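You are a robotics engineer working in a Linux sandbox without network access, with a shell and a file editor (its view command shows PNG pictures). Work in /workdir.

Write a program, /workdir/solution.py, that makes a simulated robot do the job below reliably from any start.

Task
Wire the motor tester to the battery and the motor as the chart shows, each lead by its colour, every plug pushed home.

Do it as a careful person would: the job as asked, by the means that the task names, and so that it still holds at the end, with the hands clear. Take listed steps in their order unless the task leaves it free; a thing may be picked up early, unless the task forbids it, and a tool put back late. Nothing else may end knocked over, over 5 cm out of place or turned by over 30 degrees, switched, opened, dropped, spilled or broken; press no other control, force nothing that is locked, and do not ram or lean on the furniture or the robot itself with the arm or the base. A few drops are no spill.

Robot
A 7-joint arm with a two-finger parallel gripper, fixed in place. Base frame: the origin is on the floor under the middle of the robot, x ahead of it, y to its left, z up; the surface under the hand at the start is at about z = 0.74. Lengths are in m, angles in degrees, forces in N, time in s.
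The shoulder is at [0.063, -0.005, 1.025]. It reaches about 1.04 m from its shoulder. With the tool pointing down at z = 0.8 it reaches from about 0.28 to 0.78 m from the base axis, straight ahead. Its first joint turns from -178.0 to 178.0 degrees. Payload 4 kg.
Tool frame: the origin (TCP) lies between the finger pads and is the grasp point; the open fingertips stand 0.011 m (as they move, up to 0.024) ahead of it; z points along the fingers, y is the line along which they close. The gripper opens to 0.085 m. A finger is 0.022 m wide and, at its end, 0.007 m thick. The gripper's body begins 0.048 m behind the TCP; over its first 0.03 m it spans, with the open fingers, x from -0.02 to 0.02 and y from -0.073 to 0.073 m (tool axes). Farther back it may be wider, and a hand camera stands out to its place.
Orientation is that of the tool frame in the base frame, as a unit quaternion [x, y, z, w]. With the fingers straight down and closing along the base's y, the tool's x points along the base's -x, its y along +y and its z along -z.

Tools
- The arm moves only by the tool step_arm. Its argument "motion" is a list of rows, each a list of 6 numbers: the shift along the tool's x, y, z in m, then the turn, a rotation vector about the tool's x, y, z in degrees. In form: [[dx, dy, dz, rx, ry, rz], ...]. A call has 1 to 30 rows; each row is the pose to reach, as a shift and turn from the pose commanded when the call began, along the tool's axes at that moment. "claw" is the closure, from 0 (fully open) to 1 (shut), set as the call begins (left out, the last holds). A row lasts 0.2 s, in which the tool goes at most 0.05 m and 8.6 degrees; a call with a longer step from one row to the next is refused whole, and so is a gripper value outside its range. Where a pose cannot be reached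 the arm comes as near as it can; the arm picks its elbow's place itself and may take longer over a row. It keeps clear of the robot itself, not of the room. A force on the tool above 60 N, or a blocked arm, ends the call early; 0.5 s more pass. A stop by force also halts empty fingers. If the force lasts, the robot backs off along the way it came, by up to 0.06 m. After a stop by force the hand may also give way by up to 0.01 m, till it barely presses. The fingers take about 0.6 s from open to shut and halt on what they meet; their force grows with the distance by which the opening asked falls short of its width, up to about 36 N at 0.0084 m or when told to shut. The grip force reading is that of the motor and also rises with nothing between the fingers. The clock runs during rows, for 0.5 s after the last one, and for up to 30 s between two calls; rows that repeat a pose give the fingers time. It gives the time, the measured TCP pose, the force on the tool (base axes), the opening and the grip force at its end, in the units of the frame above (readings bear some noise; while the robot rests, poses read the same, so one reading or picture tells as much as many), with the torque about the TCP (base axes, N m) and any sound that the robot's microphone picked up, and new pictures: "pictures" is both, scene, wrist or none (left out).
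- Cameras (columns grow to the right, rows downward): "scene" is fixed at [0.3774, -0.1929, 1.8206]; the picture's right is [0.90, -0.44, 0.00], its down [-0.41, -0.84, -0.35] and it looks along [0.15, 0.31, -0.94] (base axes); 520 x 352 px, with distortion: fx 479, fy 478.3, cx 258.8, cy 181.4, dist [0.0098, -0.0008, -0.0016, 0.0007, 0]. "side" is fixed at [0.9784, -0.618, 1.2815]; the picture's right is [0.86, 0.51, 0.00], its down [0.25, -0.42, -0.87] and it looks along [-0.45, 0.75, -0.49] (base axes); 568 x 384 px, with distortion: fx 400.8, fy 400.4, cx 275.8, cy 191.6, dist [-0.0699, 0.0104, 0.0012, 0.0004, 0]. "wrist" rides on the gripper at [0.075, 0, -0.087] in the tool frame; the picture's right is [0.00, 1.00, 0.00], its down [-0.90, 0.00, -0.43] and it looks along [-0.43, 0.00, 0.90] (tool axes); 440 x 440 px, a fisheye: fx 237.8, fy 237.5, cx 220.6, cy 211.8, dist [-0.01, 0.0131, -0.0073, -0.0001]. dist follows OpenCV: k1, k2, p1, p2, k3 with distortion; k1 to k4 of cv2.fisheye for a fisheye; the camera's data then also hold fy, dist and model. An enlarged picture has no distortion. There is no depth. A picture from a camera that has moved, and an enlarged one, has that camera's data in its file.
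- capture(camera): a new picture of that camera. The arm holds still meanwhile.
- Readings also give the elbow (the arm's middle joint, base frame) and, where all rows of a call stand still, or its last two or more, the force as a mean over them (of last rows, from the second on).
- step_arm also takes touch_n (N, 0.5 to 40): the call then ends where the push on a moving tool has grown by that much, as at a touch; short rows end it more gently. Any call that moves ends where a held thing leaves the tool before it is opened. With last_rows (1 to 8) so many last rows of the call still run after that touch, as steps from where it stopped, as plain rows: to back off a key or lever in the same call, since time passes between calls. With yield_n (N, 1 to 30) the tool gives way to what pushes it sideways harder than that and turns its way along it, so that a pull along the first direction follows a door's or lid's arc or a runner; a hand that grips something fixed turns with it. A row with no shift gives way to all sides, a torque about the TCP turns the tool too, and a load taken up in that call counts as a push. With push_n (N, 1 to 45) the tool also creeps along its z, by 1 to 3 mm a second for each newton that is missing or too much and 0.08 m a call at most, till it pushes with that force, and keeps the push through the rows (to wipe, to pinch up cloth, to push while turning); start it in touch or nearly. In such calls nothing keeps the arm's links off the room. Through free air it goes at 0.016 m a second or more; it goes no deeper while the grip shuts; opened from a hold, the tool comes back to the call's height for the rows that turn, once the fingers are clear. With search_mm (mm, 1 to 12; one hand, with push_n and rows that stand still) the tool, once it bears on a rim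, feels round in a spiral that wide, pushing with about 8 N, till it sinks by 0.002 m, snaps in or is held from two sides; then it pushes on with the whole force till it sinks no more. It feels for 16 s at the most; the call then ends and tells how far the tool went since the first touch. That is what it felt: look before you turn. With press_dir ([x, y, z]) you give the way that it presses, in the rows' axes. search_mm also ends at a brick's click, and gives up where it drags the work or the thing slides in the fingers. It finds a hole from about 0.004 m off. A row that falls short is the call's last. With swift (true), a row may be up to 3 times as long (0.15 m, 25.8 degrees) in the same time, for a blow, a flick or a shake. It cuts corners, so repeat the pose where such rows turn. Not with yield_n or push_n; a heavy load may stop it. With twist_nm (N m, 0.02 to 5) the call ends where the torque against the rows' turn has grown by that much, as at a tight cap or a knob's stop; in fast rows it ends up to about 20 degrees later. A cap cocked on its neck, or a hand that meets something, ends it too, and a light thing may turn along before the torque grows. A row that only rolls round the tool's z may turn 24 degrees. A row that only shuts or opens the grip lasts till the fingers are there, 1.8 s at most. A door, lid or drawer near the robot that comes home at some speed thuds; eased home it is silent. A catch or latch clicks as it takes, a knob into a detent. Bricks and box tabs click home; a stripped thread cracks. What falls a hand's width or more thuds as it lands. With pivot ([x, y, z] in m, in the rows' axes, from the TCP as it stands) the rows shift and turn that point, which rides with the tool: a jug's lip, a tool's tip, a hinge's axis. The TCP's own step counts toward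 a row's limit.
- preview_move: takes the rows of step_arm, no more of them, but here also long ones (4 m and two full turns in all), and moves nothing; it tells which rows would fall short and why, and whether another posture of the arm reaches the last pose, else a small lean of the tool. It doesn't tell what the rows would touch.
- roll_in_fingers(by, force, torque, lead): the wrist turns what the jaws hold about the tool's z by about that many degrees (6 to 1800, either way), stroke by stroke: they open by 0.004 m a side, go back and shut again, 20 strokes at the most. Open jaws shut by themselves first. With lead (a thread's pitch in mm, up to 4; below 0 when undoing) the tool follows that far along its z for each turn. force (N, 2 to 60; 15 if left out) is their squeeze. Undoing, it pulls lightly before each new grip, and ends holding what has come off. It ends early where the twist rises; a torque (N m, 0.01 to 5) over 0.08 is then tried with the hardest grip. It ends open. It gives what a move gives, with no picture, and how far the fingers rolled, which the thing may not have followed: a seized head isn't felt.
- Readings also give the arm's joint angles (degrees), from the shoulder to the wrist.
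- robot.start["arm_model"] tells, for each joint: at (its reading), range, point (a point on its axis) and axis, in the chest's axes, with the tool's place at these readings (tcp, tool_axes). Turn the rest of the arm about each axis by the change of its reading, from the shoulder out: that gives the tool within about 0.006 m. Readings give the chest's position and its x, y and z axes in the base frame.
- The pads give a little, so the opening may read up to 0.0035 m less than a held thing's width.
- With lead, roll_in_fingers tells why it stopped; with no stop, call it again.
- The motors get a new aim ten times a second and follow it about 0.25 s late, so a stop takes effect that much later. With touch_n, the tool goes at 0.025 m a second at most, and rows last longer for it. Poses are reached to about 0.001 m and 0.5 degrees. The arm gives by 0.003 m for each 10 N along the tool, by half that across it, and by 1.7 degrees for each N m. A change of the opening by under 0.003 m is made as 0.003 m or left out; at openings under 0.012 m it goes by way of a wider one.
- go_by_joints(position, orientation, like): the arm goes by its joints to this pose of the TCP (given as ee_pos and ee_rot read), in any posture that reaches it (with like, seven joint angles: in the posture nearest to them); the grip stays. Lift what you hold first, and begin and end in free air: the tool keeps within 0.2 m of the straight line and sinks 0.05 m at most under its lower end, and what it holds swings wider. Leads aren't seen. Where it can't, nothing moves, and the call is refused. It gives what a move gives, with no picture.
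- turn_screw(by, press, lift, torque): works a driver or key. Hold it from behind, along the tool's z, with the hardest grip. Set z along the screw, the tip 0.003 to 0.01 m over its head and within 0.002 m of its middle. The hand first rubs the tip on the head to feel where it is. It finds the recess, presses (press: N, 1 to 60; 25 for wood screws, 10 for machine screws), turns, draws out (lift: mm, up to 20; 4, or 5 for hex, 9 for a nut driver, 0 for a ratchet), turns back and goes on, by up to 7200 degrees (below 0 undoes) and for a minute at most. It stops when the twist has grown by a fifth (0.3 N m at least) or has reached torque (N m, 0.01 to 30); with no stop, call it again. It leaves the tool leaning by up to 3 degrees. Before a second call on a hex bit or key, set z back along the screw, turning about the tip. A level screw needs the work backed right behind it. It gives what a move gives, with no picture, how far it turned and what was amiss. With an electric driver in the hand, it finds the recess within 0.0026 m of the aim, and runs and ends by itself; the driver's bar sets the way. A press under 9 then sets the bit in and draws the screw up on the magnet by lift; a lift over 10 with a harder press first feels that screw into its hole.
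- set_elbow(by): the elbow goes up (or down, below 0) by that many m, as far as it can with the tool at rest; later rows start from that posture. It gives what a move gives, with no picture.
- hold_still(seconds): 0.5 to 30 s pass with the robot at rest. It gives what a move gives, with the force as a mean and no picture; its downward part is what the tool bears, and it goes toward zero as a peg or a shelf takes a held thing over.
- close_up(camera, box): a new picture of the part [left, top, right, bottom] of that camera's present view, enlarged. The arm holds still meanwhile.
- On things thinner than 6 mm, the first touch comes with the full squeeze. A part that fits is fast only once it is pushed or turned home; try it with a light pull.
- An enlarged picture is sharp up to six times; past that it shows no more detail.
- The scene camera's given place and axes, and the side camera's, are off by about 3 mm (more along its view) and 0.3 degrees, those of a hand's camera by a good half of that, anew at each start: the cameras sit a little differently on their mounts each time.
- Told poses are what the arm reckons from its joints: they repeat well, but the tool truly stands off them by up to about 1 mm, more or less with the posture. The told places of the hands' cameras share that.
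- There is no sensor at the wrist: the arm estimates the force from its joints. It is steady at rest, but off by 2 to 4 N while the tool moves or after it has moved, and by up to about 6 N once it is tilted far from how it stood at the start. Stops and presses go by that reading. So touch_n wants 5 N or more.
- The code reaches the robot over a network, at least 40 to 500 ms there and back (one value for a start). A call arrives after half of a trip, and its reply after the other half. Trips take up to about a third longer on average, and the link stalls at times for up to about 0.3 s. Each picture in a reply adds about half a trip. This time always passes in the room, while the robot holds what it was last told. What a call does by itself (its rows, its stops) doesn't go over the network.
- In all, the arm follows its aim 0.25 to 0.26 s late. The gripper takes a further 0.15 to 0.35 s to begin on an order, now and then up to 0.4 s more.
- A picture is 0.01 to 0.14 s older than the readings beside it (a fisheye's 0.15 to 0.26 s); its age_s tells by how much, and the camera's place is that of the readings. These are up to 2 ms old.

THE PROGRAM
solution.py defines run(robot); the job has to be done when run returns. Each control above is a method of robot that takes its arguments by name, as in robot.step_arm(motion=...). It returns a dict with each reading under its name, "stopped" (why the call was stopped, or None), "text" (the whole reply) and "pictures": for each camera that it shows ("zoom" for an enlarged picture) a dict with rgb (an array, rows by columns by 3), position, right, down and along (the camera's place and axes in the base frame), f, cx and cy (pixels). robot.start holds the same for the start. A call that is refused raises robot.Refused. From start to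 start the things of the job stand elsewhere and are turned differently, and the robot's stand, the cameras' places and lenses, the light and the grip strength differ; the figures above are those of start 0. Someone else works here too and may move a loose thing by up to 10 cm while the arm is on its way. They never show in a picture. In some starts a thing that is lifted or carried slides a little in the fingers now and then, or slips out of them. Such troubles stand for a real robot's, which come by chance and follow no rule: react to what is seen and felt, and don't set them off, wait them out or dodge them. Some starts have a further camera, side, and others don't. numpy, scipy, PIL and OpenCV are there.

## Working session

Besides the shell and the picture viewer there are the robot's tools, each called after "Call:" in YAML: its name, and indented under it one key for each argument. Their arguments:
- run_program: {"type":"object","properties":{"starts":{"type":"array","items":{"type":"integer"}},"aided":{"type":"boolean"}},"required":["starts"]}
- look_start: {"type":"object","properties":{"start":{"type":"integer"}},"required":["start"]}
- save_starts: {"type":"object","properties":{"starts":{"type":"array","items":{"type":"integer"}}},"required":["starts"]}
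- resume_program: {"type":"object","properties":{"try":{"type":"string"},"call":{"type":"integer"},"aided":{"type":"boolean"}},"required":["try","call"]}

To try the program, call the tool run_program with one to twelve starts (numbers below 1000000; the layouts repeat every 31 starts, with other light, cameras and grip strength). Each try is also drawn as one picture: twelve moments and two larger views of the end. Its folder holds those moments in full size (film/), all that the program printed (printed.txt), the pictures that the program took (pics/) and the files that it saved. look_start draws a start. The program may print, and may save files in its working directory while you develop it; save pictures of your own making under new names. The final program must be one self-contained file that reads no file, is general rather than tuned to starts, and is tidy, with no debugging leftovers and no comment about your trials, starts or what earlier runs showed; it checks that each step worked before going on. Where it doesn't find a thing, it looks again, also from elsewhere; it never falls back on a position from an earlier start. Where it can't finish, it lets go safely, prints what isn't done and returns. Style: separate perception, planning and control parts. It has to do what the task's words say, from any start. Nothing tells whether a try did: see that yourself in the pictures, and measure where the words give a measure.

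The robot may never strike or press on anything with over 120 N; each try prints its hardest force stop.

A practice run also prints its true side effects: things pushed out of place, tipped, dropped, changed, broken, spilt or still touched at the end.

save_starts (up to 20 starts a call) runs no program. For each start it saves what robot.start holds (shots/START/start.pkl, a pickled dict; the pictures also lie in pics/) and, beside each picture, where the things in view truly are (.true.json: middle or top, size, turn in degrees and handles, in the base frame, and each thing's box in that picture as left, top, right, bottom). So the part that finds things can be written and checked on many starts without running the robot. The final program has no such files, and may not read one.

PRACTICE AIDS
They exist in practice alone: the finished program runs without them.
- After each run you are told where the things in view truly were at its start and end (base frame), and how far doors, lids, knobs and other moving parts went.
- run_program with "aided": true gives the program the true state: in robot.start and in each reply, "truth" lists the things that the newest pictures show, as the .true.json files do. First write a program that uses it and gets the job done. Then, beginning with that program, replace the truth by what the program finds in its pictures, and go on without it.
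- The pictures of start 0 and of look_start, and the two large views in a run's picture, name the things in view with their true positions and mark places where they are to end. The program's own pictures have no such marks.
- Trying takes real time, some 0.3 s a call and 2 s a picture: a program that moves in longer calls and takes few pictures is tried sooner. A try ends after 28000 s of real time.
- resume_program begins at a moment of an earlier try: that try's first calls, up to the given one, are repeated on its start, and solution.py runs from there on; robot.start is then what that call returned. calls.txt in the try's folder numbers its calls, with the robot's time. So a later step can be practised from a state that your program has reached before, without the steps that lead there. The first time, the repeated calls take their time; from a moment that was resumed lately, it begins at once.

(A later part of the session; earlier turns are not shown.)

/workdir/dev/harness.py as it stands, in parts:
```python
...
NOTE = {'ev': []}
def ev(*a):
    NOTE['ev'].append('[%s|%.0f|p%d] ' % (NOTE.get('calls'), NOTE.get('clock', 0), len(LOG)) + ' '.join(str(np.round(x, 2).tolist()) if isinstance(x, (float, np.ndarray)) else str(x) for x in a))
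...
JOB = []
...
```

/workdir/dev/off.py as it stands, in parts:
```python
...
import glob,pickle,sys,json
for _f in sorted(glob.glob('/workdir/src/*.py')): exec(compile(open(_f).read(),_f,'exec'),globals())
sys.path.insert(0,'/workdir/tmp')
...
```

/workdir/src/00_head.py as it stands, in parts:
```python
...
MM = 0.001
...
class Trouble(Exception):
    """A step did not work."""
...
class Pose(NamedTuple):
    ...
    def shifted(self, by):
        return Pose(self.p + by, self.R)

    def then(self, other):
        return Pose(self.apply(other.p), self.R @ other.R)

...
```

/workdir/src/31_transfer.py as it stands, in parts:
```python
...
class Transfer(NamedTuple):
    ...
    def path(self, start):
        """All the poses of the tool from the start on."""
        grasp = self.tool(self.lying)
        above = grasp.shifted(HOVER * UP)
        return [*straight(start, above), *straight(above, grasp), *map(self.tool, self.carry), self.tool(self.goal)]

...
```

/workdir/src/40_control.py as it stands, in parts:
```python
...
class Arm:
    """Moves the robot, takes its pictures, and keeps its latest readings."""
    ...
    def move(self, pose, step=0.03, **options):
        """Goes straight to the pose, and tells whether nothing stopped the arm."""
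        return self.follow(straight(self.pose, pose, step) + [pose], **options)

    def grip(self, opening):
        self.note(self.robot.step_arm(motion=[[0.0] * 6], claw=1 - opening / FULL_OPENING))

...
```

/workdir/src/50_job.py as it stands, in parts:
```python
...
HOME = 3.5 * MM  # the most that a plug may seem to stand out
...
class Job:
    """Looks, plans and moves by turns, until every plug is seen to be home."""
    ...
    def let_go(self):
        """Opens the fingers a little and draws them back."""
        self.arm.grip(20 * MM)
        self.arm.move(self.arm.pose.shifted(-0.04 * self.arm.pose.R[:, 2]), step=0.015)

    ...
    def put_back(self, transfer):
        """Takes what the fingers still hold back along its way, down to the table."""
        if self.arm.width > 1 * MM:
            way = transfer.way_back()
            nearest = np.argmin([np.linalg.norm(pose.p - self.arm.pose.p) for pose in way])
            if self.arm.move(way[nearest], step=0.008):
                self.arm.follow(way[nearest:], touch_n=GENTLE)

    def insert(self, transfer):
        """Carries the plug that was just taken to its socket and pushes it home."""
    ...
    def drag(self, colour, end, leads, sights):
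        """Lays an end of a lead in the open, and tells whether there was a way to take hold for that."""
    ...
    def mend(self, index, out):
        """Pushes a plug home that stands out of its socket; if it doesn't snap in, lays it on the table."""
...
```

Call:
run_program:
  starts: [2031,2033,2034,2035,2036,2039,2041,2043,2044]

```text
start 2031: the program ran to its end; ended at 653 s after 370 calls; force stops 0; side effects: none; picture: runs/042_start2031/film.png
truly, at the start (base frame, m): black lead middle [0.322, 0.578, 0.744]; black plug middle [0.18, 0.658, 0.746], turned -119.0 degrees; black plug middle [0.445, 0.477, 0.746], turned 35.0 degrees; red lead middle [0.329, 0.545, 0.743]; red plug middle [0.232, 0.691, 0.746], turned -149.0 degrees; red plug middle [0.433, 0.404, 0.746], turned -171.0 degrees; blue lead middle [0.634, 0.257, 0.743]; blue plug middle [0.522, 0.362, 0.746], turned -134.0 degrees; blue plug middle [0.749, 0.156, 0.746], turned 48.0 degrees; yellow lead middle [0.456, 0.208, 0.743]; yellow plug middle [0.341, 0.308, 0.746], turned -132.0 degrees; yellow plug middle [0.572, 0.108, 0.746], turned -130.0 degrees; orange lead middle [0.606, 0.16, 0.743]; orange plug middle [0.478, 0.244, 0.746], turned 56.0 degrees; orange plug middle [0.732, 0.072, 0.746], turned -128.0 degrees
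truly, at the end (base frame, m): black lead middle [0.441, 0.478, 0.807]; black plug middle [0.457, 0.567, 0.78], turned -15.0 degrees; black plug middle [0.501, 0.446, 0.774], turned -33.0 degrees; red lead middle [0.397, 0.532, 0.799]; red plug middle [0.376, 0.648, 0.78], turned 14.0 degrees; red plug middle [0.476, 0.471, 0.774], turned 47.0 degrees; blue lead middle [0.55, 0.3, 0.765]; blue plug middle [0.535, 0.413, 0.774], turned 163.0 degrees; blue plug middle [0.664, 0.283, 0.774], turned 122.0 degrees; yellow lead middle [0.573, 0.275, 0.769]; yellow plug middle [0.559, 0.388, 0.774], turned 124.0 degrees; yellow plug middle [0.689, 0.258, 0.774], turned 16.0 degrees; orange lead middle [0.599, 0.249, 0.767]; orange plug middle [0.584, 0.363, 0.774], turned -56.0 degrees; orange plug middle [0.714, 0.233, 0.774], turned -24.0 degrees; wiring chart middle [0.636, 0.634, 0.873], turned -35.0 degrees
seated 10 cpu 26

start 2033: the program ran to its end; ended at 779 s after 422 calls; force stops 0; side effects: none; picture: runs/042_start2033/film.png
truly, at the start (base frame, m): black lead middle [0.342, 0.375, 0.743]; black plug middle [0.23, 0.495, 0.746], turned 70.0 degrees; black plug middle [0.455, 0.254, 0.746], turned 146.0 degrees; red lead middle [0.263, 0.343, 0.743]; red plug middle [0.152, 0.478, 0.746], turned -143.0 degrees; red plug middle [0.378, 0.211, 0.746], turned 46.0 degrees; blue lead middle [0.708, 0.091, 0.743]; blue plug middle [0.588, 0.185, 0.746], turned -129.0 degrees; blue plug middle [0.832, 0.002, 0.746], turned 54.0 degrees; yellow lead middle [0.61, 0.016, 0.743]; yellow plug middle [0.496, 0.117, 0.746], turned 93.0 degrees; yellow plug middle [0.728, -0.083, 0.746], turned 145.0 degrees; orange lead middle [0.615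, 0.019, 0.744]; orange plug middle [0.543, 0.151, 0.746], turned -143.0 degrees; orange plug middle [0.688, -0.113, 0.746], turned 31.0 degrees
truly, at the end (base frame, m): black lead middle [0.475, 0.34, 0.808]; black plug middle [0.457, 0.426, 0.78], turned 28.0 degrees; black plug middle [0.501, 0.305, 0.774], turned -43.0 degrees; red lead middle [0.394, 0.388, 0.803]; red plug middle [0.376, 0.506, 0.78], turned -17.0 degrees; red plug middle [0.477, 0.33, 0.774], turned 111.0 degrees; blue lead middle [0.55, 0.159, 0.765]; blue plug middle [0.535, 0.271, 0.774], turned 166.0 degrees; blue plug middle [0.665, 0.141, 0.774], turned -40.0 degrees; yellow lead middle [0.573, 0.134, 0.769]; yellow plug middle [0.559, 0.247, 0.774], turned -131.0 degrees; yellow plug middle [0.689, 0.117, 0.774], turned 10.0 degrees; orange lead middle [0.598, 0.108, 0.767]; orange plug middle [0.584, 0.222, 0.774], turned -169.0 degrees; orange plug middle [0.714, 0.092, 0.774], turned 12.0 degrees; wiring chart middle [0.731, 0.399, 0.873], turned -56.0 degrees
seated 10 cpu 31

start 2034: the program ran to its end; ended at 925 s after 520 calls; force stops 0; side effects: none; picture: runs/042_start2034/film.png
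truly, at the start (base frame, m): black lead middle [0.301, 0.584, 0.743]; black plug middle [0.199, 0.714, 0.746], turned 65.0 degrees; black plug middle [0.403, 0.455, 0.746], turned 141.0 degrees; red lead middle [0.213, 0.431, 0.743]; red plug middle [0.127, 0.584, 0.746], turned -153.0 degrees; red plug middle [0.302, 0.281, 0.746], turned 35.0 degrees; blue lead middle [0.551, 0.254, 0.743]; blue plug middle [0.417, 0.329, 0.746], turned 65.0 degrees; blue plug middle [0.687, 0.184, 0.746], turned -32.0 degrees; yellow lead middle [0.644, 0.206, 0.743]; yellow plug middle [0.55, 0.327, 0.746], turned -142.0 degrees; yellow plug middle [0.738, 0.086, 0.746], turned -149.0 degrees; orange lead middle [0.538, 0.085, 0.743]; orange plug middle [0.404, 0.158, 0.746], turned 61.0 degrees; orange plug middle [0.67, 0.008, 0.746], turned -123.0 degrees
truly, at the end (base frame, m): black lead middle [0.406, 0.444, 0.791]; black plug middle [0.422, 0.532, 0.78], turned -15.0 degrees; black plug middle [0.466, 0.411, 0.774], turned -37.0 degrees; red lead middle [0.358, 0.494, 0.803]; red plug middle [0.341, 0.612, 0.78], turned -15.0 degrees; red plug middle [0.441, 0.436, 0.774], turned 134.0 degrees; blue lead middle [0.515, 0.262, 0.771]; blue plug middle [0.499, 0.377, 0.774], turned 119.0 degrees; blue plug middle [0.629, 0.247, 0.774], turned 139.0 degrees; yellow lead middle [0.539, 0.238, 0.768]; yellow plug middle [0.524, 0.353, 0.774], turned -45.0 degrees; yellow plug middle [0.654, 0.223, 0.774], turned -45.0 degrees; orange lead middle [0.562, 0.214, 0.772]; orange plug middle [0.549, 0.328, 0.774], turned -76.0 degrees; orange plug middle [0.679, 0.198, 0.774], turned -5.0 degrees
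seated 10 cpu 44

start 2035: the program ran to its end; ended at 733 s after 431 calls; force stops 0; side effects: none; picture: runs/042_start2035/film.png
truly, at the start (base frame, m): black lead middle [0.338, 0.481, 0.743]; black plug middle [0.205, 0.578, 0.746], turned 81.0 degrees; black plug middle [0.471, 0.383, 0.746], turned 157.0 degrees; red lead middle [0.281, 0.332, 0.743]; red plug middle [0.185, 0.478, 0.746], turned -149.0 degrees; red plug middle [0.38, 0.188, 0.746], turned 39.0 degrees; blue lead middle [0.628, 0.199, 0.743]; blue plug middle [0.527, 0.314, 0.746], turned -139.0 degrees; blue plug middle [0.728, 0.083, 0.746], turned 48.0 degrees; yellow lead middle [0.614, 0.114, 0.743]; yellow plug middle [0.491, 0.206, 0.746], turned -128.0 degrees; yellow plug middle [0.737, 0.023, 0.746], turned -126.0 degrees; orange lead middle [0.572, 0.251, 0.748]; orange plug middle [0.439, 0.325, 0.746], turned -121.0 degrees; orange plug middle [0.705, 0.176, 0.746], turned 55.0 degrees
truly, at the end (base frame, m): black lead middle [0.44, 0.407, 0.807]; black plug middle [0.457, 0.496, 0.78], turned -16.0 degrees; black plug middle [0.501, 0.375, 0.774], turned 119.0 degrees; red lead middle [0.394, 0.459, 0.804]; red plug middle [0.376, 0.577, 0.78], turned -16.0 degrees; red plug middle [0.477, 0.4, 0.774], turned -32.0 degrees; blue lead middle [0.553, 0.228, 0.764]; blue plug middle [0.535, 0.342, 0.774], turned 114.0 degrees; blue plug middle [0.665, 0.212, 0.774], turned -49.0 degrees; yellow lead middle [0.573, 0.204, 0.77]; yellow plug middle [0.559, 0.317, 0.774], turned -84.0 degrees; yellow plug middle [0.689, 0.187, 0.774], turned -38.0 degrees; orange lead middle [0.604, 0.174, 0.768]; orange plug middle [0.584, 0.293, 0.774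], turned 135.0 degrees; orange plug middle [0.714, 0.163, 0.774], turned 135.0 degrees; wiring chart middle [0.658, 0.512, 0.873], turned -49.0 degrees
seated 10 cpu 33

start 2036: the program ran to its end; ended at 803 s after 440 calls; force stops 0; side effects: none; picture: runs/042_start2036/film.png
truly, at the start (base frame, m): black lead middle [0.37, 0.457, 0.743]; black plug middle [0.235, 0.552, 0.746], turned 82.0 degrees; black plug middle [0.505, 0.362, 0.746], turned 158.0 degrees; red lead middle [0.292, 0.325, 0.743]; red plug middle [0.201, 0.475, 0.746], turned -151.0 degrees; red plug middle [0.387, 0.178, 0.746], turned 37.0 degrees; blue lead middle [0.463, 0.208, 0.743]; blue plug middle [0.358, 0.319, 0.746], turned -137.0 degrees; blue plug middle [0.573, 0.101, 0.746], turned 45.0 degrees; yellow lead middle [0.648, 0.136, 0.743]; yellow plug middle [0.528, 0.231, 0.746], turned -129.0 degrees; yellow plug middle [0.768, 0.041, 0.746], turned -128.0 degrees; orange lead middle [0.578, 0.087, 0.743]; orange plug middle [0.455, 0.178, 0.746], turned 53.0 degrees; orange plug middle [0.697, -0.008, 0.746], turned -132.0 degrees
truly, at the end (base frame, m): black lead middle [0.399, 0.435, 0.803]; black plug middle [0.421, 0.532, 0.78], turned -150.0 degrees; black plug middle [0.466, 0.411, 0.774], turned 135.0 degrees; red lead middle [0.358, 0.494, 0.801]; red plug middle [0.341, 0.612, 0.78], turned -15.0 degrees; red plug middle [0.441, 0.435, 0.774], turned 40.0 degrees; blue lead middle [0.513, 0.274, 0.766]; blue plug middle [0.499, 0.377, 0.774], turned -37.0 degrees; blue plug middle [0.629, 0.248, 0.774], turned 134.0 degrees; yellow lead middle [0.539, 0.241, 0.763]; yellow plug middle [0.524, 0.353, 0.774], turned -68.0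 degrees; yellow plug middle [0.654, 0.223, 0.774], turned -42.0 degrees; orange lead middle [0.563, 0.214, 0.767]; orange plug middle [0.549, 0.328, 0.774], turned 163.0 degrees; orange plug middle [0.679, 0.198, 0.774], turned 7.0 degrees; wiring chart middle [0.617, 0.537, 0.873], turned -41.0 degrees
seated 10 cpu 37

start 2039: the program ran to its end; ended at 809 s after 404 calls; force stops 0; side effects: none; picture: runs/042_start2039/film.png
truly, at the start (base frame, m): black lead middle [0.409, 0.479, 0.743]; black plug middle [0.276, 0.576, 0.746], turned 81.0 degrees; black plug middle [0.542, 0.381, 0.746], turned 157.0 degrees; red lead middle [0.337, 0.395, 0.743]; red plug middle [0.231, 0.534, 0.746], turned -145.0 degrees; red plug middle [0.446, 0.259, 0.746], turned 43.0 degrees; blue lead middle [0.702, 0.175, 0.743]; blue plug middle [0.592, 0.282, 0.746], turned -135.0 degrees; blue plug middle [0.815, 0.072, 0.746], turned 47.0 degrees; yellow lead middle [0.496, 0.128, 0.743]; yellow plug middle [0.375, 0.222, 0.746], turned -129.0 degrees; yellow plug middle [0.617, 0.035, 0.746], turned -126.0 degrees; orange lead middle [0.612, 0.125, 0.743]; orange plug middle [0.545, 0.263, 0.746], turned 25.0 degrees; orange plug middle [0.674, -0.015, 0.746], turned -159.0 degrees
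truly, at the end (base frame, m): black lead middle [0.54, 0.414, 0.807]; black plug middle [0.528, 0.496, 0.78], turned 29.0 degrees; black plug middle [0.572, 0.375, 0.774], turned -45.0 degrees; red lead middle [0.464, 0.459, 0.803]; red plug middle [0.447, 0.577, 0.78], turned -15.0 degrees; red plug middle [0.547, 0.4, 0.774], turned 100.0 degrees; blue lead middle [0.621, 0.23, 0.764]; blue plug middle [0.605, 0.342, 0.774], turned 156.0 degrees; blue plug middle [0.735, 0.212, 0.774], turned 36.0 degrees; yellow lead middle [0.644, 0.205, 0.768]; yellow plug middle [0.63, 0.317, 0.774], turned -173.0 degrees; yellow plug middle [0.76, 0.187, 0.774], turned 8.0 degrees; orange lead middle [0.679, 0.186, 0.771]; orange plug middle [0.655, 0.293, 0.774], turned 151.0 degrees; orange plug middle [0.785, 0.163, 0.774], turned -44.0 degrees; wiring chart middle [0.764, 0.511, 0.873], turned -45.0 degrees
seated 10 cpu 30

start 2041: the program ran to its end; ended at 650 s after 365 calls; force stops 0; side effects: none; picture: runs/042_start2041/film.png
truly, at the start (base frame, m): black lead middle [0.414, 0.536, 0.743]; black plug middle [0.3, 0.656, 0.746], turned 70.0 degrees; black plug middle [0.527, 0.416, 0.746], turned 146.0 degrees; red lead middle [0.338, 0.367, 0.743]; red plug middle [0.245, 0.515, 0.746], turned -150.0 degrees; red plug middle [0.435, 0.221, 0.746], turned 38.0 degrees; blue lead middle [0.755, 0.163, 0.743]; blue plug middle [0.626, 0.246, 0.746], turned -124.0 degrees; blue plug middle [0.886, 0.084, 0.746], turned 59.0 degrees; yellow lead middle [0.566, 0.191, 0.743]; yellow plug middle [0.459, 0.3, 0.746], turned -136.0 degrees; yellow plug middle [0.674, 0.083, 0.746], turned -135.0 degrees; orange lead middle [0.621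, 0.076, 0.743]; orange plug middle [0.509, 0.18, 0.746], turned 46.0 degrees; orange plug middle [0.73, -0.032, 0.746], turned -138.0 degrees
truly, at the end (base frame, m): black lead middle [0.501, 0.4, 0.803]; black plug middle [0.527, 0.496, 0.78], turned 166.0 degrees; black plug middle [0.572, 0.375, 0.774], turned -158.0 degrees; red lead middle [0.464, 0.459, 0.802]; red plug middle [0.447, 0.577, 0.78], turned -15.0 degrees; red plug middle [0.547, 0.4, 0.774], turned 17.0 degrees; blue lead middle [0.621, 0.23, 0.764]; blue plug middle [0.605, 0.342, 0.774], turned 142.0 degrees; blue plug middle [0.735, 0.212, 0.774], turned -33.0 degrees; yellow lead middle [0.644, 0.205, 0.766]; yellow plug middle [0.63, 0.317, 0.774], turned 158.0 degrees; yellow plug middle [0.76, 0.187, 0.774], turned 122.0 degrees; orange lead middle [0.669, 0.178, 0.768]; orange plug middle [0.655, 0.293, 0.774], turned 145.0 degrees; orange plug middle [0.785, 0.163, 0.774], turned 3.0 degrees; wiring chart middle [0.756, 0.551, 0.873], turned -57.0 degrees
seated 10 cpu 25

start 2043: the program ran to its end; ended at 1091 s after 596 calls; force stops 0; side effects: none; picture: runs/042_start2043/film.png
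truly, at the start (base frame, m): black lead middle [0.531, 0.069, 0.744]; black plug middle [0.557, 0.231, 0.746], turned 11.0 degrees; black plug middle [0.522, -0.097, 0.746], turned 154.0 degrees; red lead middle [0.482, 0.081, 0.743]; red plug middle [0.481, 0.256, 0.746], turned 178.0 degrees; red plug middle [0.489, -0.094, 0.746], turned 6.0 degrees; blue lead middle [0.498, -0.349, 0.743]; blue plug middle [0.505, -0.196, 0.746], turned 177.0 degrees; blue plug middle [0.497, -0.502, 0.746], turned -1.0 degrees; yellow lead middle [0.404, -0.247, 0.743]; yellow plug middle [0.393, -0.094, 0.746], turned -176.0 degrees; yellow plug middle [0.416, -0.4, 0.746], turned -174.0 degrees; orange lead middle [0.431, -0.317, 0.743]; orange plug middle [0.418, -0.164, 0.746], turned 4.0 degrees; orange plug middle [0.439, -0.47, 0.746], turned -180.0 degrees; wiring chart middle [0.764, -0.036, 0.873], turned -80.0 degrees
truly, at the end (base frame, m): black lead middle [0.497, -0.016, 0.807]; black plug middle [0.574, 0.028, 0.78], turned 119.0 degrees; black plug middle [0.52, -0.089, 0.774], turned -95.0 degrees; red lead middle [0.503, 0.038, 0.809]; red plug middle [0.574, 0.142, 0.78], turned -60.0 degrees; red plug middle [0.52, -0.054, 0.774], turned 57.0 degrees; blue lead middle [0.45, -0.229, 0.767]; blue plug middle [0.52, -0.136, 0.774], turned -90.0 degrees; blue plug middle [0.52, -0.32, 0.774], turned -91.0 degrees; yellow lead middle [0.45, -0.26, 0.769]; yellow plug middle [0.52, -0.171, 0.774], turned 127.0 degrees; yellow plug middle [0.52, -0.355, 0.774], turned -7.0 degrees; orange lead middle [0.449, -0.298, 0.768]; orange plug middle [0.52, -0.206, 0.774], turned -90.0 degrees; orange plug middle [0.52, -0.39, 0.774], turned -90.0 degrees;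 wiring chart middle [0.764, -0.036, 0.873], turned -80.0 degrees
The red plug for the battery: there is no way to take hold of the lead.
The red plug for the battery: there is no way to take hold of the lead.
The red plug for the battery: there is no way to take hold of the lead.
seated 10 cpu 55

start 2044: the program ran to its end; ended at 873 s after 465 calls; force stops 0; side effects: none; picture: runs/042_start2044/film.png
truly, at the start (base frame, m): black lead middle [0.532, 0.162, 0.757]; black plug middle [0.575, 0.316, 0.746], turned -122.0 degrees; black plug middle [0.495, -0.002, 0.746], turned 118.0 degrees; red lead middle [0.329, 0.069, 0.743]; red plug middle [0.343, 0.243, 0.746], turned 173.0 degrees; red plug middle [0.319, -0.106, 0.746], turned 1.0 degrees; blue lead middle [0.339, -0.146, 0.743]; blue plug middle [0.393, -0.002, 0.746], turned 159.0 degrees; blue plug middle [0.291, -0.291, 0.746], turned -19.0 degrees; yellow lead middle [0.466, -0.195, 0.743]; yellow plug middle [0.442, -0.044, 0.746], turned -172.0 degrees; yellow plug middle [0.491, -0.347, 0.746], turned -169.0 degrees; orange lead middle [0.411, -0.279, 0.743]; orange plug middle [0.434, -0.128, 0.746], turned -10.0 degrees; orange plug middle [0.383, -0.43, 0.746], turned 166.0 degrees; wiring chart middle [0.756, -0.056, 0.873], turned -81.0 degrees
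truly, at the end (base frame, m): black lead middle [0.482, 0.077, 0.79]; black plug middle [0.574, 0.128, 0.78], turned 29.0 degrees; black plug middle [0.52, 0.011, 0.774], turned -90.0 degrees; red lead middle [0.503, 0.146, 0.801]; red plug middle [0.574, 0.242, 0.78], turned -60.0 degrees; red plug middle [0.52, 0.046, 0.774], turned 89.0 degrees; blue lead middle [0.45, -0.126, 0.771]; blue plug middle [0.52, -0.036, 0.774], turned -159.0 degrees; blue plug middle [0.52, -0.22, 0.774], turned -38.0 degrees; yellow lead middle [0.45, -0.16, 0.765]; yellow plug middle [0.52, -0.071, 0.774], turned -98.0 degrees; yellow plug middle [0.52, -0.255, 0.774], turned -84.0 degrees; orange lead middle [0.451, -0.197, 0.77]; orange plug middle [0.52, -0.106, 0.774], turned -15.0 degrees; orange plug middle [0.52, -0.29, 0.774], turned 122.0 degrees; wiring chart middle [0.756, -0.056, 0.873], turned -81.0 degrees
seated 10 cpu 40
```

```bash
cd /workdir; python -m dev.sum 42 '*' 20 | grep -v "] out " | cut -c1-200; cp -r src tmp/src_v4b; awk '/== attempt red 0/{f=1} f' runs/042_start2043/ev.txt | cut -c1-170 | grep -v "down err" | head -60; grep -n "survey" runs/042_start2043/ev.txt | wc -l; cat tmp/ov.py
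```

```text
042_start2031 attempts 11 drags 1 none 0 snaps 10
    [7|7|p4] REFUSED go_by_joints it found no way there; nothing moved [-35, 28, -91, 107, 42, 62, 136] [28, 41, 41, 61, 135, -82, 77]
    black 1 [326|572|p95] push 4 tip [2.68, 0.1, 0.62] ang 2.3 heard: snap |  w 11.5 [88, 69, 29, 59, 24, 57, 75]
    red 0 [351|621|p101] push 4 tip [3.02, -0.06, 1.53] ang 3.1 heard: snap |  w 11.5 [84, 61, 3, 76, 68, 45, 60]
042_start2033 attempts 13 drags 3 none 1 snaps 10
042_start2034 attempts 16 drags 6 none 3 snaps 10
042_start2035 attempts 13 drags 3 none 1 snaps 10
    orange 6 [200|336|p69] push 4 tip [-10.61, -0.82, -1.67] ang 1.2  |  w 11.6 [28, 42, 7, 104, -48, 18, 64]
    orange 6 [201|338|p69] push 0 tip [2.63, -0.39, 3.86] ang 2.9 heard: snap | None w 11.6 [32, 44, 11, 99, -45, 23, 60]
    black 1 [388|651|p123] push 4 tip [3.11, 0.29, 0.88] ang 2.1 heard: snap |  w 11.6 [90, 63, 32, 78, 27, 46, 70]
042_start2036 attempts 13 drags 3 none 2 snaps 10
042_start2039 attempts 12 drags 2 none 0 snaps 11
    blue 7 [149|281|p53] push 4 tip [-4.14, -0.19, 0.39] ang 1.6  |  w 11.6 [11, 62, -10, 52, 6, 59, 27]
    blue 7 [150|284|p53] push 0 tip [-3.34, 0.03, 1.52] ang 3.0  | None w 11.6 [12, 63, -10, 48, 6, 63, 27]
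    blue 7 [151|285|p53] HEARD step_arm heard: snap
    blue 7 [152|287|p53] HEARD step_arm heard: pop
042_start2041 attempts 11 drags 1 none 0 snaps 10
042_start2043 attempts 19 drags 9 none 9 snaps 10
    red 0 [517|963|p191] TROUBLE there is no way to take hold of the lead
    red 0 [525|969|p195] TROUBLE there is no way to take hold of the lead
    red 0 [533|975|p199] TROUBLE there is no way to take hold of the lead
042_start2044 attempts 14 drags 4 none 1 snaps 10
    blue 7 [298|538|p103] REFUSED go_by_joints it found no way there; nothing moved [15, 7, 58, 101, -6, 76, 45] [-96, 29, -101, 109, -143, -85, 48]
[510|953|p187] == attempt red 0
[517|963|p191] survey 1 red:[-215,-11]
[517|963|p191] take None
[517|963|p191] drag red [-215, -11, 6]
[517|963|p191] take None
[517|963|p191] TROUBLE there is no way to take hold of the lead
[519|966|p191] == attempt red 0
[525|969|p195] survey 1 red:[-215,-11]
[525|969|p195] take None
[525|969|p195] drag red [-215, -11, 6]
[525|969|p195] take None
[525|969|p195] TROUBLE there is no way to take hold of the lead
[527|973|p195] == attempt red 0
[533|975|p199] survey 1 red:[-215,-11]
[533|975|p199] take None
[533|975|p199] drag red [-215, -11, 6]
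[533|975|p199] take None
[533|975|p199] TROUBLE there is no way to take hold of the lead
[535|979|p199] == attempt red 0
[541|982|p203] survey 1 red:[-215,-11]
[541|982|p203] take None
[541|982|p203] drag red [-215, -11, 6]
[548|993|p205] inspect plug ([-215, -12, 8] h-151 p-9 m0.95) was [-215, -11, 6]
[552|1000|p205] take tilt 20 open 16 sink 4.7 cost 59 turn -17 end -78 roll 0 w 11.6 to [-242, -69, 10] [18, 47, -18, 108, 63, 48, -144]
[555|1010|p205] == attempt red 0
[562|1017|p209] survey 1 red:[-254,-68]
[569|1036|p211] inspect plug ([-254, -68, 6] h-152 p0 m0.90) was [-254, -68, 6]
[573|1043|p211] take tilt 45 open 20 sink 4.7 cost 1 turn 2 end 120 roll 0 w 11.6 to [-278, 44, 30] [-19, 59, -16, 91, -24, 62, 143]
[578|1059|p211] push 4 tip [-0.44, 0.99, -0.33] ang 1.1 heard: snap |  w 11.6 [58, 57, 28, 90, 30, 49, 57]
[585|1070|p212] out red -82 m 0.9 0.5
[585|1070|p212] out black -47 m 0.56 0.25
[585|1070|p212] out blue 0 m 0.91 0.25
[585|1070|p212] out yellow 35 m 0.83 0.75
[585|1070|p212] out orange 70 m 0.9 0.25
[590|1079|p213] out blue 184 m 0.92 -0.25
[590|1079|p213] out yellow 219 m 0.85 0.5
[590|1079|p213] out orange 254 m 0.91 0.0
[595|1089|p214] out red -278 m 0.74 -0.25
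[595|1089|p214] out black -164 m 0.93 -0.25
20
"""ov.py RUN START [first last]: the overlooks"""
import sys; sys.path.insert(0,'/workdir')
from dev.off import *
run,s=int(sys.argv[1]),int(sys.argv[2]);lo,hi=(int(sys.argv[3]),int(sys.argv[4])) if len(sys.argv)>3 else (0,9999)
pics,note=load(run,s);fr=Pose(*note['frame']);ims=[]
for end,n in note['surveys']:
    if not lo<=end<=hi: continue
    can=None
    for k in range(n):
        t=[view(z) for z in pics[end-4*(k+1):end-4*k]]
        si=from_above(t,fr.shifted(fr.R@[-0.02,-0.11,0]),(0.45,0.22));im=img(si);m=(si.view.rgb!=1).any(axis=2)
        x=np.arange(im.shape[1])*0.0007-0.47;d=np.abs(x-fr.local(t[0].pose.p)[0])[None]+9*~m
        if can is None: can,best=im,d
        else: can[d<best]=im[d<best];best=np.minimum(best,d)
    ims.append(label(can,f'p{end}',470))
sheet(ims,4,'tmp/a.png')
```

```bash
cd /workdir && cat > tmp/sub.py <<'EOF'
import glob
def sub(a,b):
    hits=[p for p in sorted(glob.glob('/workdir/src/*.py')) if a in open(p).read()]
    assert len(hits)==1,(a,hits)
    s=open(hits[0]).read(); assert s.count(a)==1,a
    open(hits[0],'w').write(s.replace(a,b))
EOF
python - <<'EOF'
import sys; sys.path.insert(0,'tmp')
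from sub import sub
sub('''        self.popped = False  # whether a plug has been heard to come out
''','''        self.pops = 0  # how often a plug has been heard to come out
''')
sub('''        self.popped |= "pop" in self.heard
''','''        self.pops += "pop" in self.heard
''')
sub('''HOME = 3.5 * MM  # the most that a plug may seem to stand out
LATCHED = 9 * MM  # the same, as long as all plugs have snapped in and none has popped out
''','''HOME = 3.5 * MM  # the most that a plug which has snapped in may seem to stand out
LATCHED = 9 * MM  # the same, as long as no plug has been heard to pop out since
''')
sub('''        self.tried = []''','''        self.snapped = {}  # for each socket whose plug has snapped in, the number of pops until then
        self.tried = []''')
sub('''    def examine(self, indices):
''','''    def is_home(self, index, out):
        """Whether a plug that seems to stand out so far is home, by what has been heard of it."""
        return (out is not None and index in self.snapped
                and out <= (LATCHED if self.snapped[index] == self.arm.pops else HOME))

    def examine(self, indices):
''')
sub('''        readings, limit = {k: [] for k in indices}, HOME if self.arm.popped else LATCHED
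''','''        readings = {k: [] for k in indices}
''')
sub('''if outs[0] is None or outs[0] > limit}
        seen = {k: [out for out in outs if out is not None] for k, outs in readings.items() if outs}
        return {k: np.median(outs) if outs else None for k, outs in seen.items() if not outs or np.median(outs) > limit}
''','''if not self.is_home(k, outs[0])}
        seen = {k: [out for out in outs if out is not None] for k, outs in readings.items() if outs}
        medians = {k: np.median(outs) if outs else None for k, outs in seen.items()}
        return {k: out for k, out in medians.items() if not self.is_home(k, out)}
''')
sub('''        self.bench.seated.discard(index)
        popped = self.arm.popped
        self.put_back(transfer)
        self.let_go()
        self.arm.popped = popped
''','''        self.bench.seated.discard(index)
        self.snapped.pop(index, None)
        self.put_back(transfer)
        self.let_go()

    def leave_seated(self, index):
        """Lets go of a plug that has just snapped in."""
        self.bench.seated.add(index)
        self.snapped[index] = self.arm.pops
        self.tried, self.failures, self.strain = [], 0, 0
        self.let_go()
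''')
sub('''        if transfer is None:
            if not self.drag(colour, end, leads, sights):
                raise Trouble("there is no way to take hold of the lead")
            return
        try:
            self.insert(transfer)
        except Trouble:
            self.put_back(transfer)
            raise
        bench.seated.add(index)
        self.tried, self.failures, self.strain = [], 0, 0
        self.let_go()
''','''        if transfer is not None:
            self.plug_in(index, transfer)
        elif not self.drag(colour, end, leads, sights):
            raise Trouble("there is no way to take hold of the lead")

    def plug_in(self, index, transfer):
        """Seats the plug that was just taken; if that fails, lays it back and looks whether it stuck in the socket."""
        try:
            self.insert(transfer)
        except Trouble:
            self.put_back(transfer)
            self.let_go()
            out = self.examine([index]).get(index)
            if out is None:
                raise
            self.mend(index, out)
        else:
            self.leave_seated(index)
''')
sub('''        if "snap" in self.arm.heard:
            self.let_go()
        else:''','''        if "snap" in self.arm.heard:
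            self.leave_seated(index)
        else:''')
sub('''            for index, out in faults.items():
                if out is None:
''','''            for index, out in faults.items():
                self.snapped.pop(index, None)
                if out is None:
''')
EOF
cat > dev/x_stuck.py <<'EOF'

# ---- dev: lose some plugs while they are partly in their sockets
import random
_push0, _insert0 = Arm.push, Job.insert
_ST = dict(index=None, done=set(), rng=random.Random(5))
def _insert1(self, transfer):
    _ST['index'] = NOTE['what'][1]
    try: return _insert0(self, transfer)
    finally: _ST['index'] = None
def _push1(self, plug, force, **o):
    k = _ST['index']
    if k is not None and k not in _ST['done'] and o:
        _ST['done'].add(k)
        _push0(self, plug, 9, **o)
        seat = JOB[0].bench.sockets[k].seat
        short = (seat.front - self.pose.then(plug).p) @ seat.axis
        want = random.Random(k + int(seat.front[0] * 1e6)).choice([0, 5, 8, 11, 14]) * MM
        if want: self.move(self.pose.shifted((short - want) * seat.axis), step=0.002)
        else: _push0(self, plug, 30)
        ev('ODD stuck', k, want * 1e3, self.heard)
        JOB[0].let_go(); self.grip(0)
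        raise Trouble('lost')
    _push0(self, plug, force, **o)
Job.insert, Arm.push = _insert1, _push1
EOF
dev/mk.sh dev/x_stuck.py; cat src/*.py | awk 'length>120'; sed -n '/# ---- Wiring/,$p' src/50_job.py
```

```text
    # ---- Wiring ------------------------------------------------------------------------

    def attempt(self, index, tidy):
        """Seats a plug in a socket, or else clears the way for that; if tidy, also for the plugs after it."""
        bench, colour = self.bench, self.bench.wiring[index]
        others = bench.open_colours() if tidy and bench.root(colour) is None else []
        leads, sights = self.survey([colour, *others])
        if colour not in leads:
            raise Trouble("the lead is not to be found")
        if tidy and any(self.drag(*end, leads, sights) for end in ends_to_clear(bench, index, leads)):
            return
        lead, transfer = leads[colour], None
        end = end_for(bench, index, lead)
        if lead.shows(end):
            plan = functools.partial(plan_plugging, bench, colour, bench.sockets[index], lead.ends[1 - end])
            transfer = self.take(colour, [Errand(lead.plugs[end], plan)], sights)
        if transfer is not None:
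            self.plug_in(index, transfer)
        elif not self.drag(colour, end, leads, sights):
            raise Trouble("there is no way to take hold of the lead")

    def plug_in(self, index, transfer):
        """Seats the plug that was just taken; if that fails, lays it back and looks whether it stuck in the socket."""
        try:
            self.insert(transfer)
        except Trouble:
            self.put_back(transfer)
            self.let_go()
            out = self.examine([index]).get(index)
            if out is None:
                raise
            self.mend(index, out)
        else:
            self.leave_seated(index)

    def mend(self, index, out):
        """Pushes a plug home that stands out of its socket; if it doesn't snap in, lays it on the table."""
        transfer = self.regrip(index, out)
        self.arm.push(transfer.grip.tool().inverse(), HARD)
        if "snap" in self.arm.heard:
            self.leave_seated(index)
        else:
            self.unplug(index, transfer)

    def untangle(self, index):
        """Unplugs the other end of a socket's lead, and draws the whole lead out from where it is caught."""
        bench, colour, partner = self.bench, self.bench.wiring[index], self.bench.partner(index)
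        self.strain = 0
        if partner in bench.seated:
            self.unplug(partner, self.regrip(partner, 0))
        leads, sights = self.survey([colour])
        if colour in leads:
            own = end_for(bench, index, leads[colour])
            for end in (own, 1 - own):
                if self.drag(colour, 1 - end, leads | {colour: leads[colour].near(end)}, sights):
                    break

    def guarded(self, step, index, *arguments):
        """Makes a step for a socket; if that fails, says so and lets go."""
        try:
            step(index, *arguments)
        except (Trouble, self.arm.robot.Refused) as trouble:
            print(f"The {self.bench.name(index)}: {trouble}.")
            self.failures += 1
            self.strain += 1
            self.let_go()

    def wire(self):
        """Seats all the plugs and checks them, and gives the sockets that are not done."""
        bench, faults = self.bench, {}
        order = plan_order(bench, self.survey(bench.open_colours())[0])
        for _ in range(4):
            for index, out in faults.items():
                self.snapped.pop(index, None)
                if out is None:
                    bench.seated.discard(index)
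                else:
                    bench.seated.add(index)
                    self.guarded(self.mend, index, out)
            attempts = Counter()
            while todo := [k for k in order if k not in bench.seated and attempts[k] < 12]:
                attempts[todo[0]] += 1
                self.guarded(self.attempt, todo[0], attempts[todo[0]] <= 8)
                if self.strain >= 8:
                    self.guarded(self.untangle, todo[0])
            faults = {}
            for name in DEVICES:
                faults |= self.examine([k for k, socket in enumerate(bench.sockets) if socket.device == name])
            if not faults:
                break
        return faults

    def run(self):
        try:
            self.measure_bench()
            self.read_wiring()
            self.arm.grip(20 * MM)
            for index in self.wire():
                print(f"Not done: the {self.bench.name(index)} is not home.")
        except (Trouble, self.arm.robot.Refused) as trouble:
            print(f"Not done: the wiring, as {trouble}.")
            self.let_go()
        self.rise()


def run(robot):
    Job(robot).run()
```

Call:
run_program:
  starts: [7,23,16]

```text
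start 7: the program ran to its end; ended at 4098 s after 2365 calls; force stops 0; side effects: none; picture: runs/043_start7/film.png
truly, at the start (base frame, m): black lead middle [0.38, 0.421, 0.743]; black plug middle [0.284, 0.555, 0.746], turned 63.0 degrees; black plug middle [0.476, 0.287, 0.746], turned 139.0 degrees; red lead middle [0.319, 0.347, 0.743]; red plug middle [0.208, 0.483, 0.746], turned -143.0 degrees; red plug middle [0.433, 0.215, 0.746], turned 45.0 degrees; blue lead middle [0.743, 0.109, 0.743]; blue plug middle [0.609, 0.182, 0.746], turned -171.0 degrees; blue plug middle [0.881, 0.042, 0.746], turned 69.0 degrees; yellow lead middle [0.741, 0.086, 0.744]; yellow plug middle [0.654, 0.212, 0.746], turned 29.0 degrees; yellow plug middle [0.828, -0.04, 0.746], turned -149.0 degrees; orange lead middle [0.553, 0.025, 0.743]; orange plug middle [0.423, 0.105, 0.746], turned 58.0 degrees; orange plug middle [0.68, -0.06, 0.746], turned -127.0 degrees
truly, at the end (base frame, m): black lead middle [0.462, 0.39, 0.773]; black plug middle [0.492, 0.461, 0.78], turned 75.0 degrees; black plug middle [0.536, 0.34, 0.774], turned -45.0 degrees; red lead middle [0.362, 0.351, 0.748]; red plug middle [0.311, 0.356, 0.746], turned 172.0 degrees; red plug middle [0.51, 0.335, 0.748], turned 96.0 degrees; blue lead middle [0.585, 0.195, 0.763]; blue plug middle [0.57, 0.307, 0.774], turned 118.0 degrees; blue plug middle [0.7, 0.177, 0.774], turned -46.0 degrees; yellow lead middle [0.61, 0.17, 0.767]; yellow plug middle [0.595, 0.282, 0.774], turned 136.0 degrees; yellow plug middle [0.725, 0.152, 0.774], turned 134.0 degrees; orange lead middle [0.633, 0.144, 0.767]; orange plug middle [0.619, 0.257, 0.774], turned 100.0 degrees; orange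 plug middle [0.749, 0.127, 0.774], turned -5.0 degrees; wiring chart middle [0.677, 0.519, 0.873], turned -41.0 degrees
The blue plug for the motor: the fingers shut to 0.0 mm instead of 11.4 mm.
The yellow plug for the tester: lost.
The black plug for the battery: the lead is not where it seemed to be.
The black plug for the battery: the lead is not where it seemed to be.
The red plug for the battery: the lead is not where it seemed to be.
The red plug for the battery: the plug does not go in.
The red plug for the battery: something is in the fingers' way.
The red plug for the battery: the plug does not go in.
The red plug for the battery: the lead is not where it seemed to be.
The red plug for the battery: the lead is not where it seemed to be.
The red plug for the battery: something is in the fingers' way.
The red plug for the battery: there is no way to take hold of the lead.
The red plug for the battery: the fingers shut to 0.0 mm instead of 11.4 mm.
The red plug for the battery: there is no way to take hold of the lead.
The red plug for the battery: there is no way to take hold of the lead.
The red plug for the battery: there is no way to take hold of the lead.
The red plug for the battery: there is no way to take hold of the lead.
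The red plug for the battery: there is no way to take hold of the lead.
The red plug for the battery: there is no way to take hold of the lead.
The red plug for the battery: there is no way to take hold of the lead.
The red plug for the battery: the fingers shut to 0.0 mm instead of 11.4 mm.
The red plug for the battery: there is no way to take hold of the lead.
Not done: the red plug for the tester is not home.
Not done: the red plug for the battery is not home.
seated 9 cpu 216

start 23: the program ran to its end; ended at 2142 s after 1199 calls; force stops 0; side effects: none; picture: runs/043_start23/film.png
truly, at the start (base frame, m): black lead middle [0.456, 0.084, 0.743]; black plug middle [0.454, 0.25, 0.746], turned 28.0 degrees; black plug middle [0.458, -0.08, 0.746], turned 104.0 degrees; red lead middle [0.316, -0.003, 0.743]; red plug middle [0.321, 0.172, 0.746], turned 176.0 degrees; red plug middle [0.317, -0.178, 0.746], turned 5.0 degrees; blue lead middle [0.494, -0.245, 0.743]; blue plug middle [0.496, -0.092, 0.746], turned 178.0 degrees; blue plug middle [0.498, -0.398, 0.746], turned 4.0 degrees; yellow lead middle [0.495, -0.339, 0.745]; yellow plug middle [0.514, -0.186, 0.746], turned 163.0 degrees; yellow plug middle [0.485, -0.491, 0.746], turned 164.0 degrees; orange lead middle [0.3, -0.309, 0.743]; orange plug middle [0.286, -0.156, 0.746], turned 4.0 degrees; orange plug middle [0.308, -0.461, 0.746], turned -180.0 degrees; wiring chart middle [0.788, -0.001, 0.873], turned -97.0 degrees
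truly, at the end (base frame, m): black lead middle [0.5, 0.002, 0.807]; black plug middle [0.574, 0.028, 0.78], turned -16.0 degrees; black plug middle [0.519, -0.089, 0.774], turned -90.0 degrees; red lead middle [0.5, 0.051, 0.779]; red plug middle [0.574, 0.142, 0.78], turned -78.0 degrees; red plug middle [0.52, -0.054, 0.774], turned -112.0 degrees; blue lead middle [0.451, -0.228, 0.763]; blue plug middle [0.52, -0.136, 0.774], turned -89.0 degrees; blue plug middle [0.52, -0.32, 0.774], turned -91.0 degrees; yellow lead middle [0.453, -0.26, 0.765]; yellow plug middle [0.52, -0.171, 0.774], turned 90.0 degrees; yellow plug middle [0.52, -0.355, 0.774], turned 90.0 degrees; orange lead middle [0.45, -0.3, 0.771]; orange plug middle [0.52, -0.206, 0.774], turned -108.0 degrees; orange plug middle [0.52, -0.39, 0.774], turned 45.0 degrees; wiring chart middle [0.788, -0.001, 0.873], turned -97.0 degrees
The yellow plug for the motor: lost.
The blue plug for the tester: the fingers shut to 0.0 mm instead of 11.4 mm.
The blue plug for the tester: the fingers shut to 0.0 mm instead of 11.4 mm.
The blue plug for the motor: the plug does not go in.
The blue plug for the motor: the plug does not go in.
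The orange plug for the tester: the fingers shut to 0.0 mm instead of 11.4 mm.
The black plug for the battery: lost.
seated 10 cpu 93

start 16: the program ran to its end; ended at 1529 s after 884 calls; force stops 0; side effects: none; picture: runs/043_start16/film.png
truly, at the start (base frame, m): black lead middle [0.322, 0.578, 0.744]; black plug middle [0.18, 0.658, 0.746], turned -119.0 degrees; black plug middle [0.445, 0.477, 0.746], turned 35.0 degrees; red lead middle [0.329, 0.545, 0.743]; red plug middle [0.232, 0.691, 0.746], turned -149.0 degrees; red plug middle [0.433, 0.404, 0.746], turned -171.0 degrees; blue lead middle [0.634, 0.257, 0.743]; blue plug middle [0.522, 0.362, 0.746], turned -134.0 degrees; blue plug middle [0.749, 0.156, 0.746], turned 48.0 degrees; yellow lead middle [0.456, 0.208, 0.743]; yellow plug middle [0.341, 0.308, 0.746], turned -132.0 degrees; yellow plug middle [0.572, 0.108, 0.746], turned -130.0 degrees; orange lead middle [0.606, 0.16, 0.743]; orange plug middle [0.478, 0.243, 0.746], turned 56.0 degrees; orange plug middle [0.732, 0.072, 0.746], turned -128.0 degrees
truly, at the end (base frame, m): black lead middle [0.439, 0.482, 0.801]; black plug middle [0.457, 0.567, 0.78], turned -29.0 degrees; black plug middle [0.501, 0.446, 0.774], turned 135.0 degrees; red lead middle [0.39, 0.533, 0.791]; red plug middle [0.376, 0.648, 0.78], turned -7.0 degrees; red plug middle [0.477, 0.471, 0.774], turned -77.0 degrees; blue lead middle [0.551, 0.302, 0.758]; blue plug middle [0.535, 0.413, 0.774], turned 108.0 degrees; blue plug middle [0.665, 0.283, 0.774], turned -43.0 degrees; yellow lead middle [0.583, 0.274, 0.769]; yellow plug middle [0.559, 0.388, 0.774], turned 135.0 degrees; yellow plug middle [0.689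, 0.258, 0.774], turned -44.0 degrees; orange lead middle [0.609, 0.256, 0.767]; orange plug middle [0.584, 0.363, 0.774], turned 136.0 degrees; orange plug middle [0.714, 0.233, 0.774], turned -68.0 degrees; wiring chart middle [0.636, 0.634, 0.873], turned -35.0 degrees
The yellow plug for the motor: lost.
seated 10 cpu 51
```

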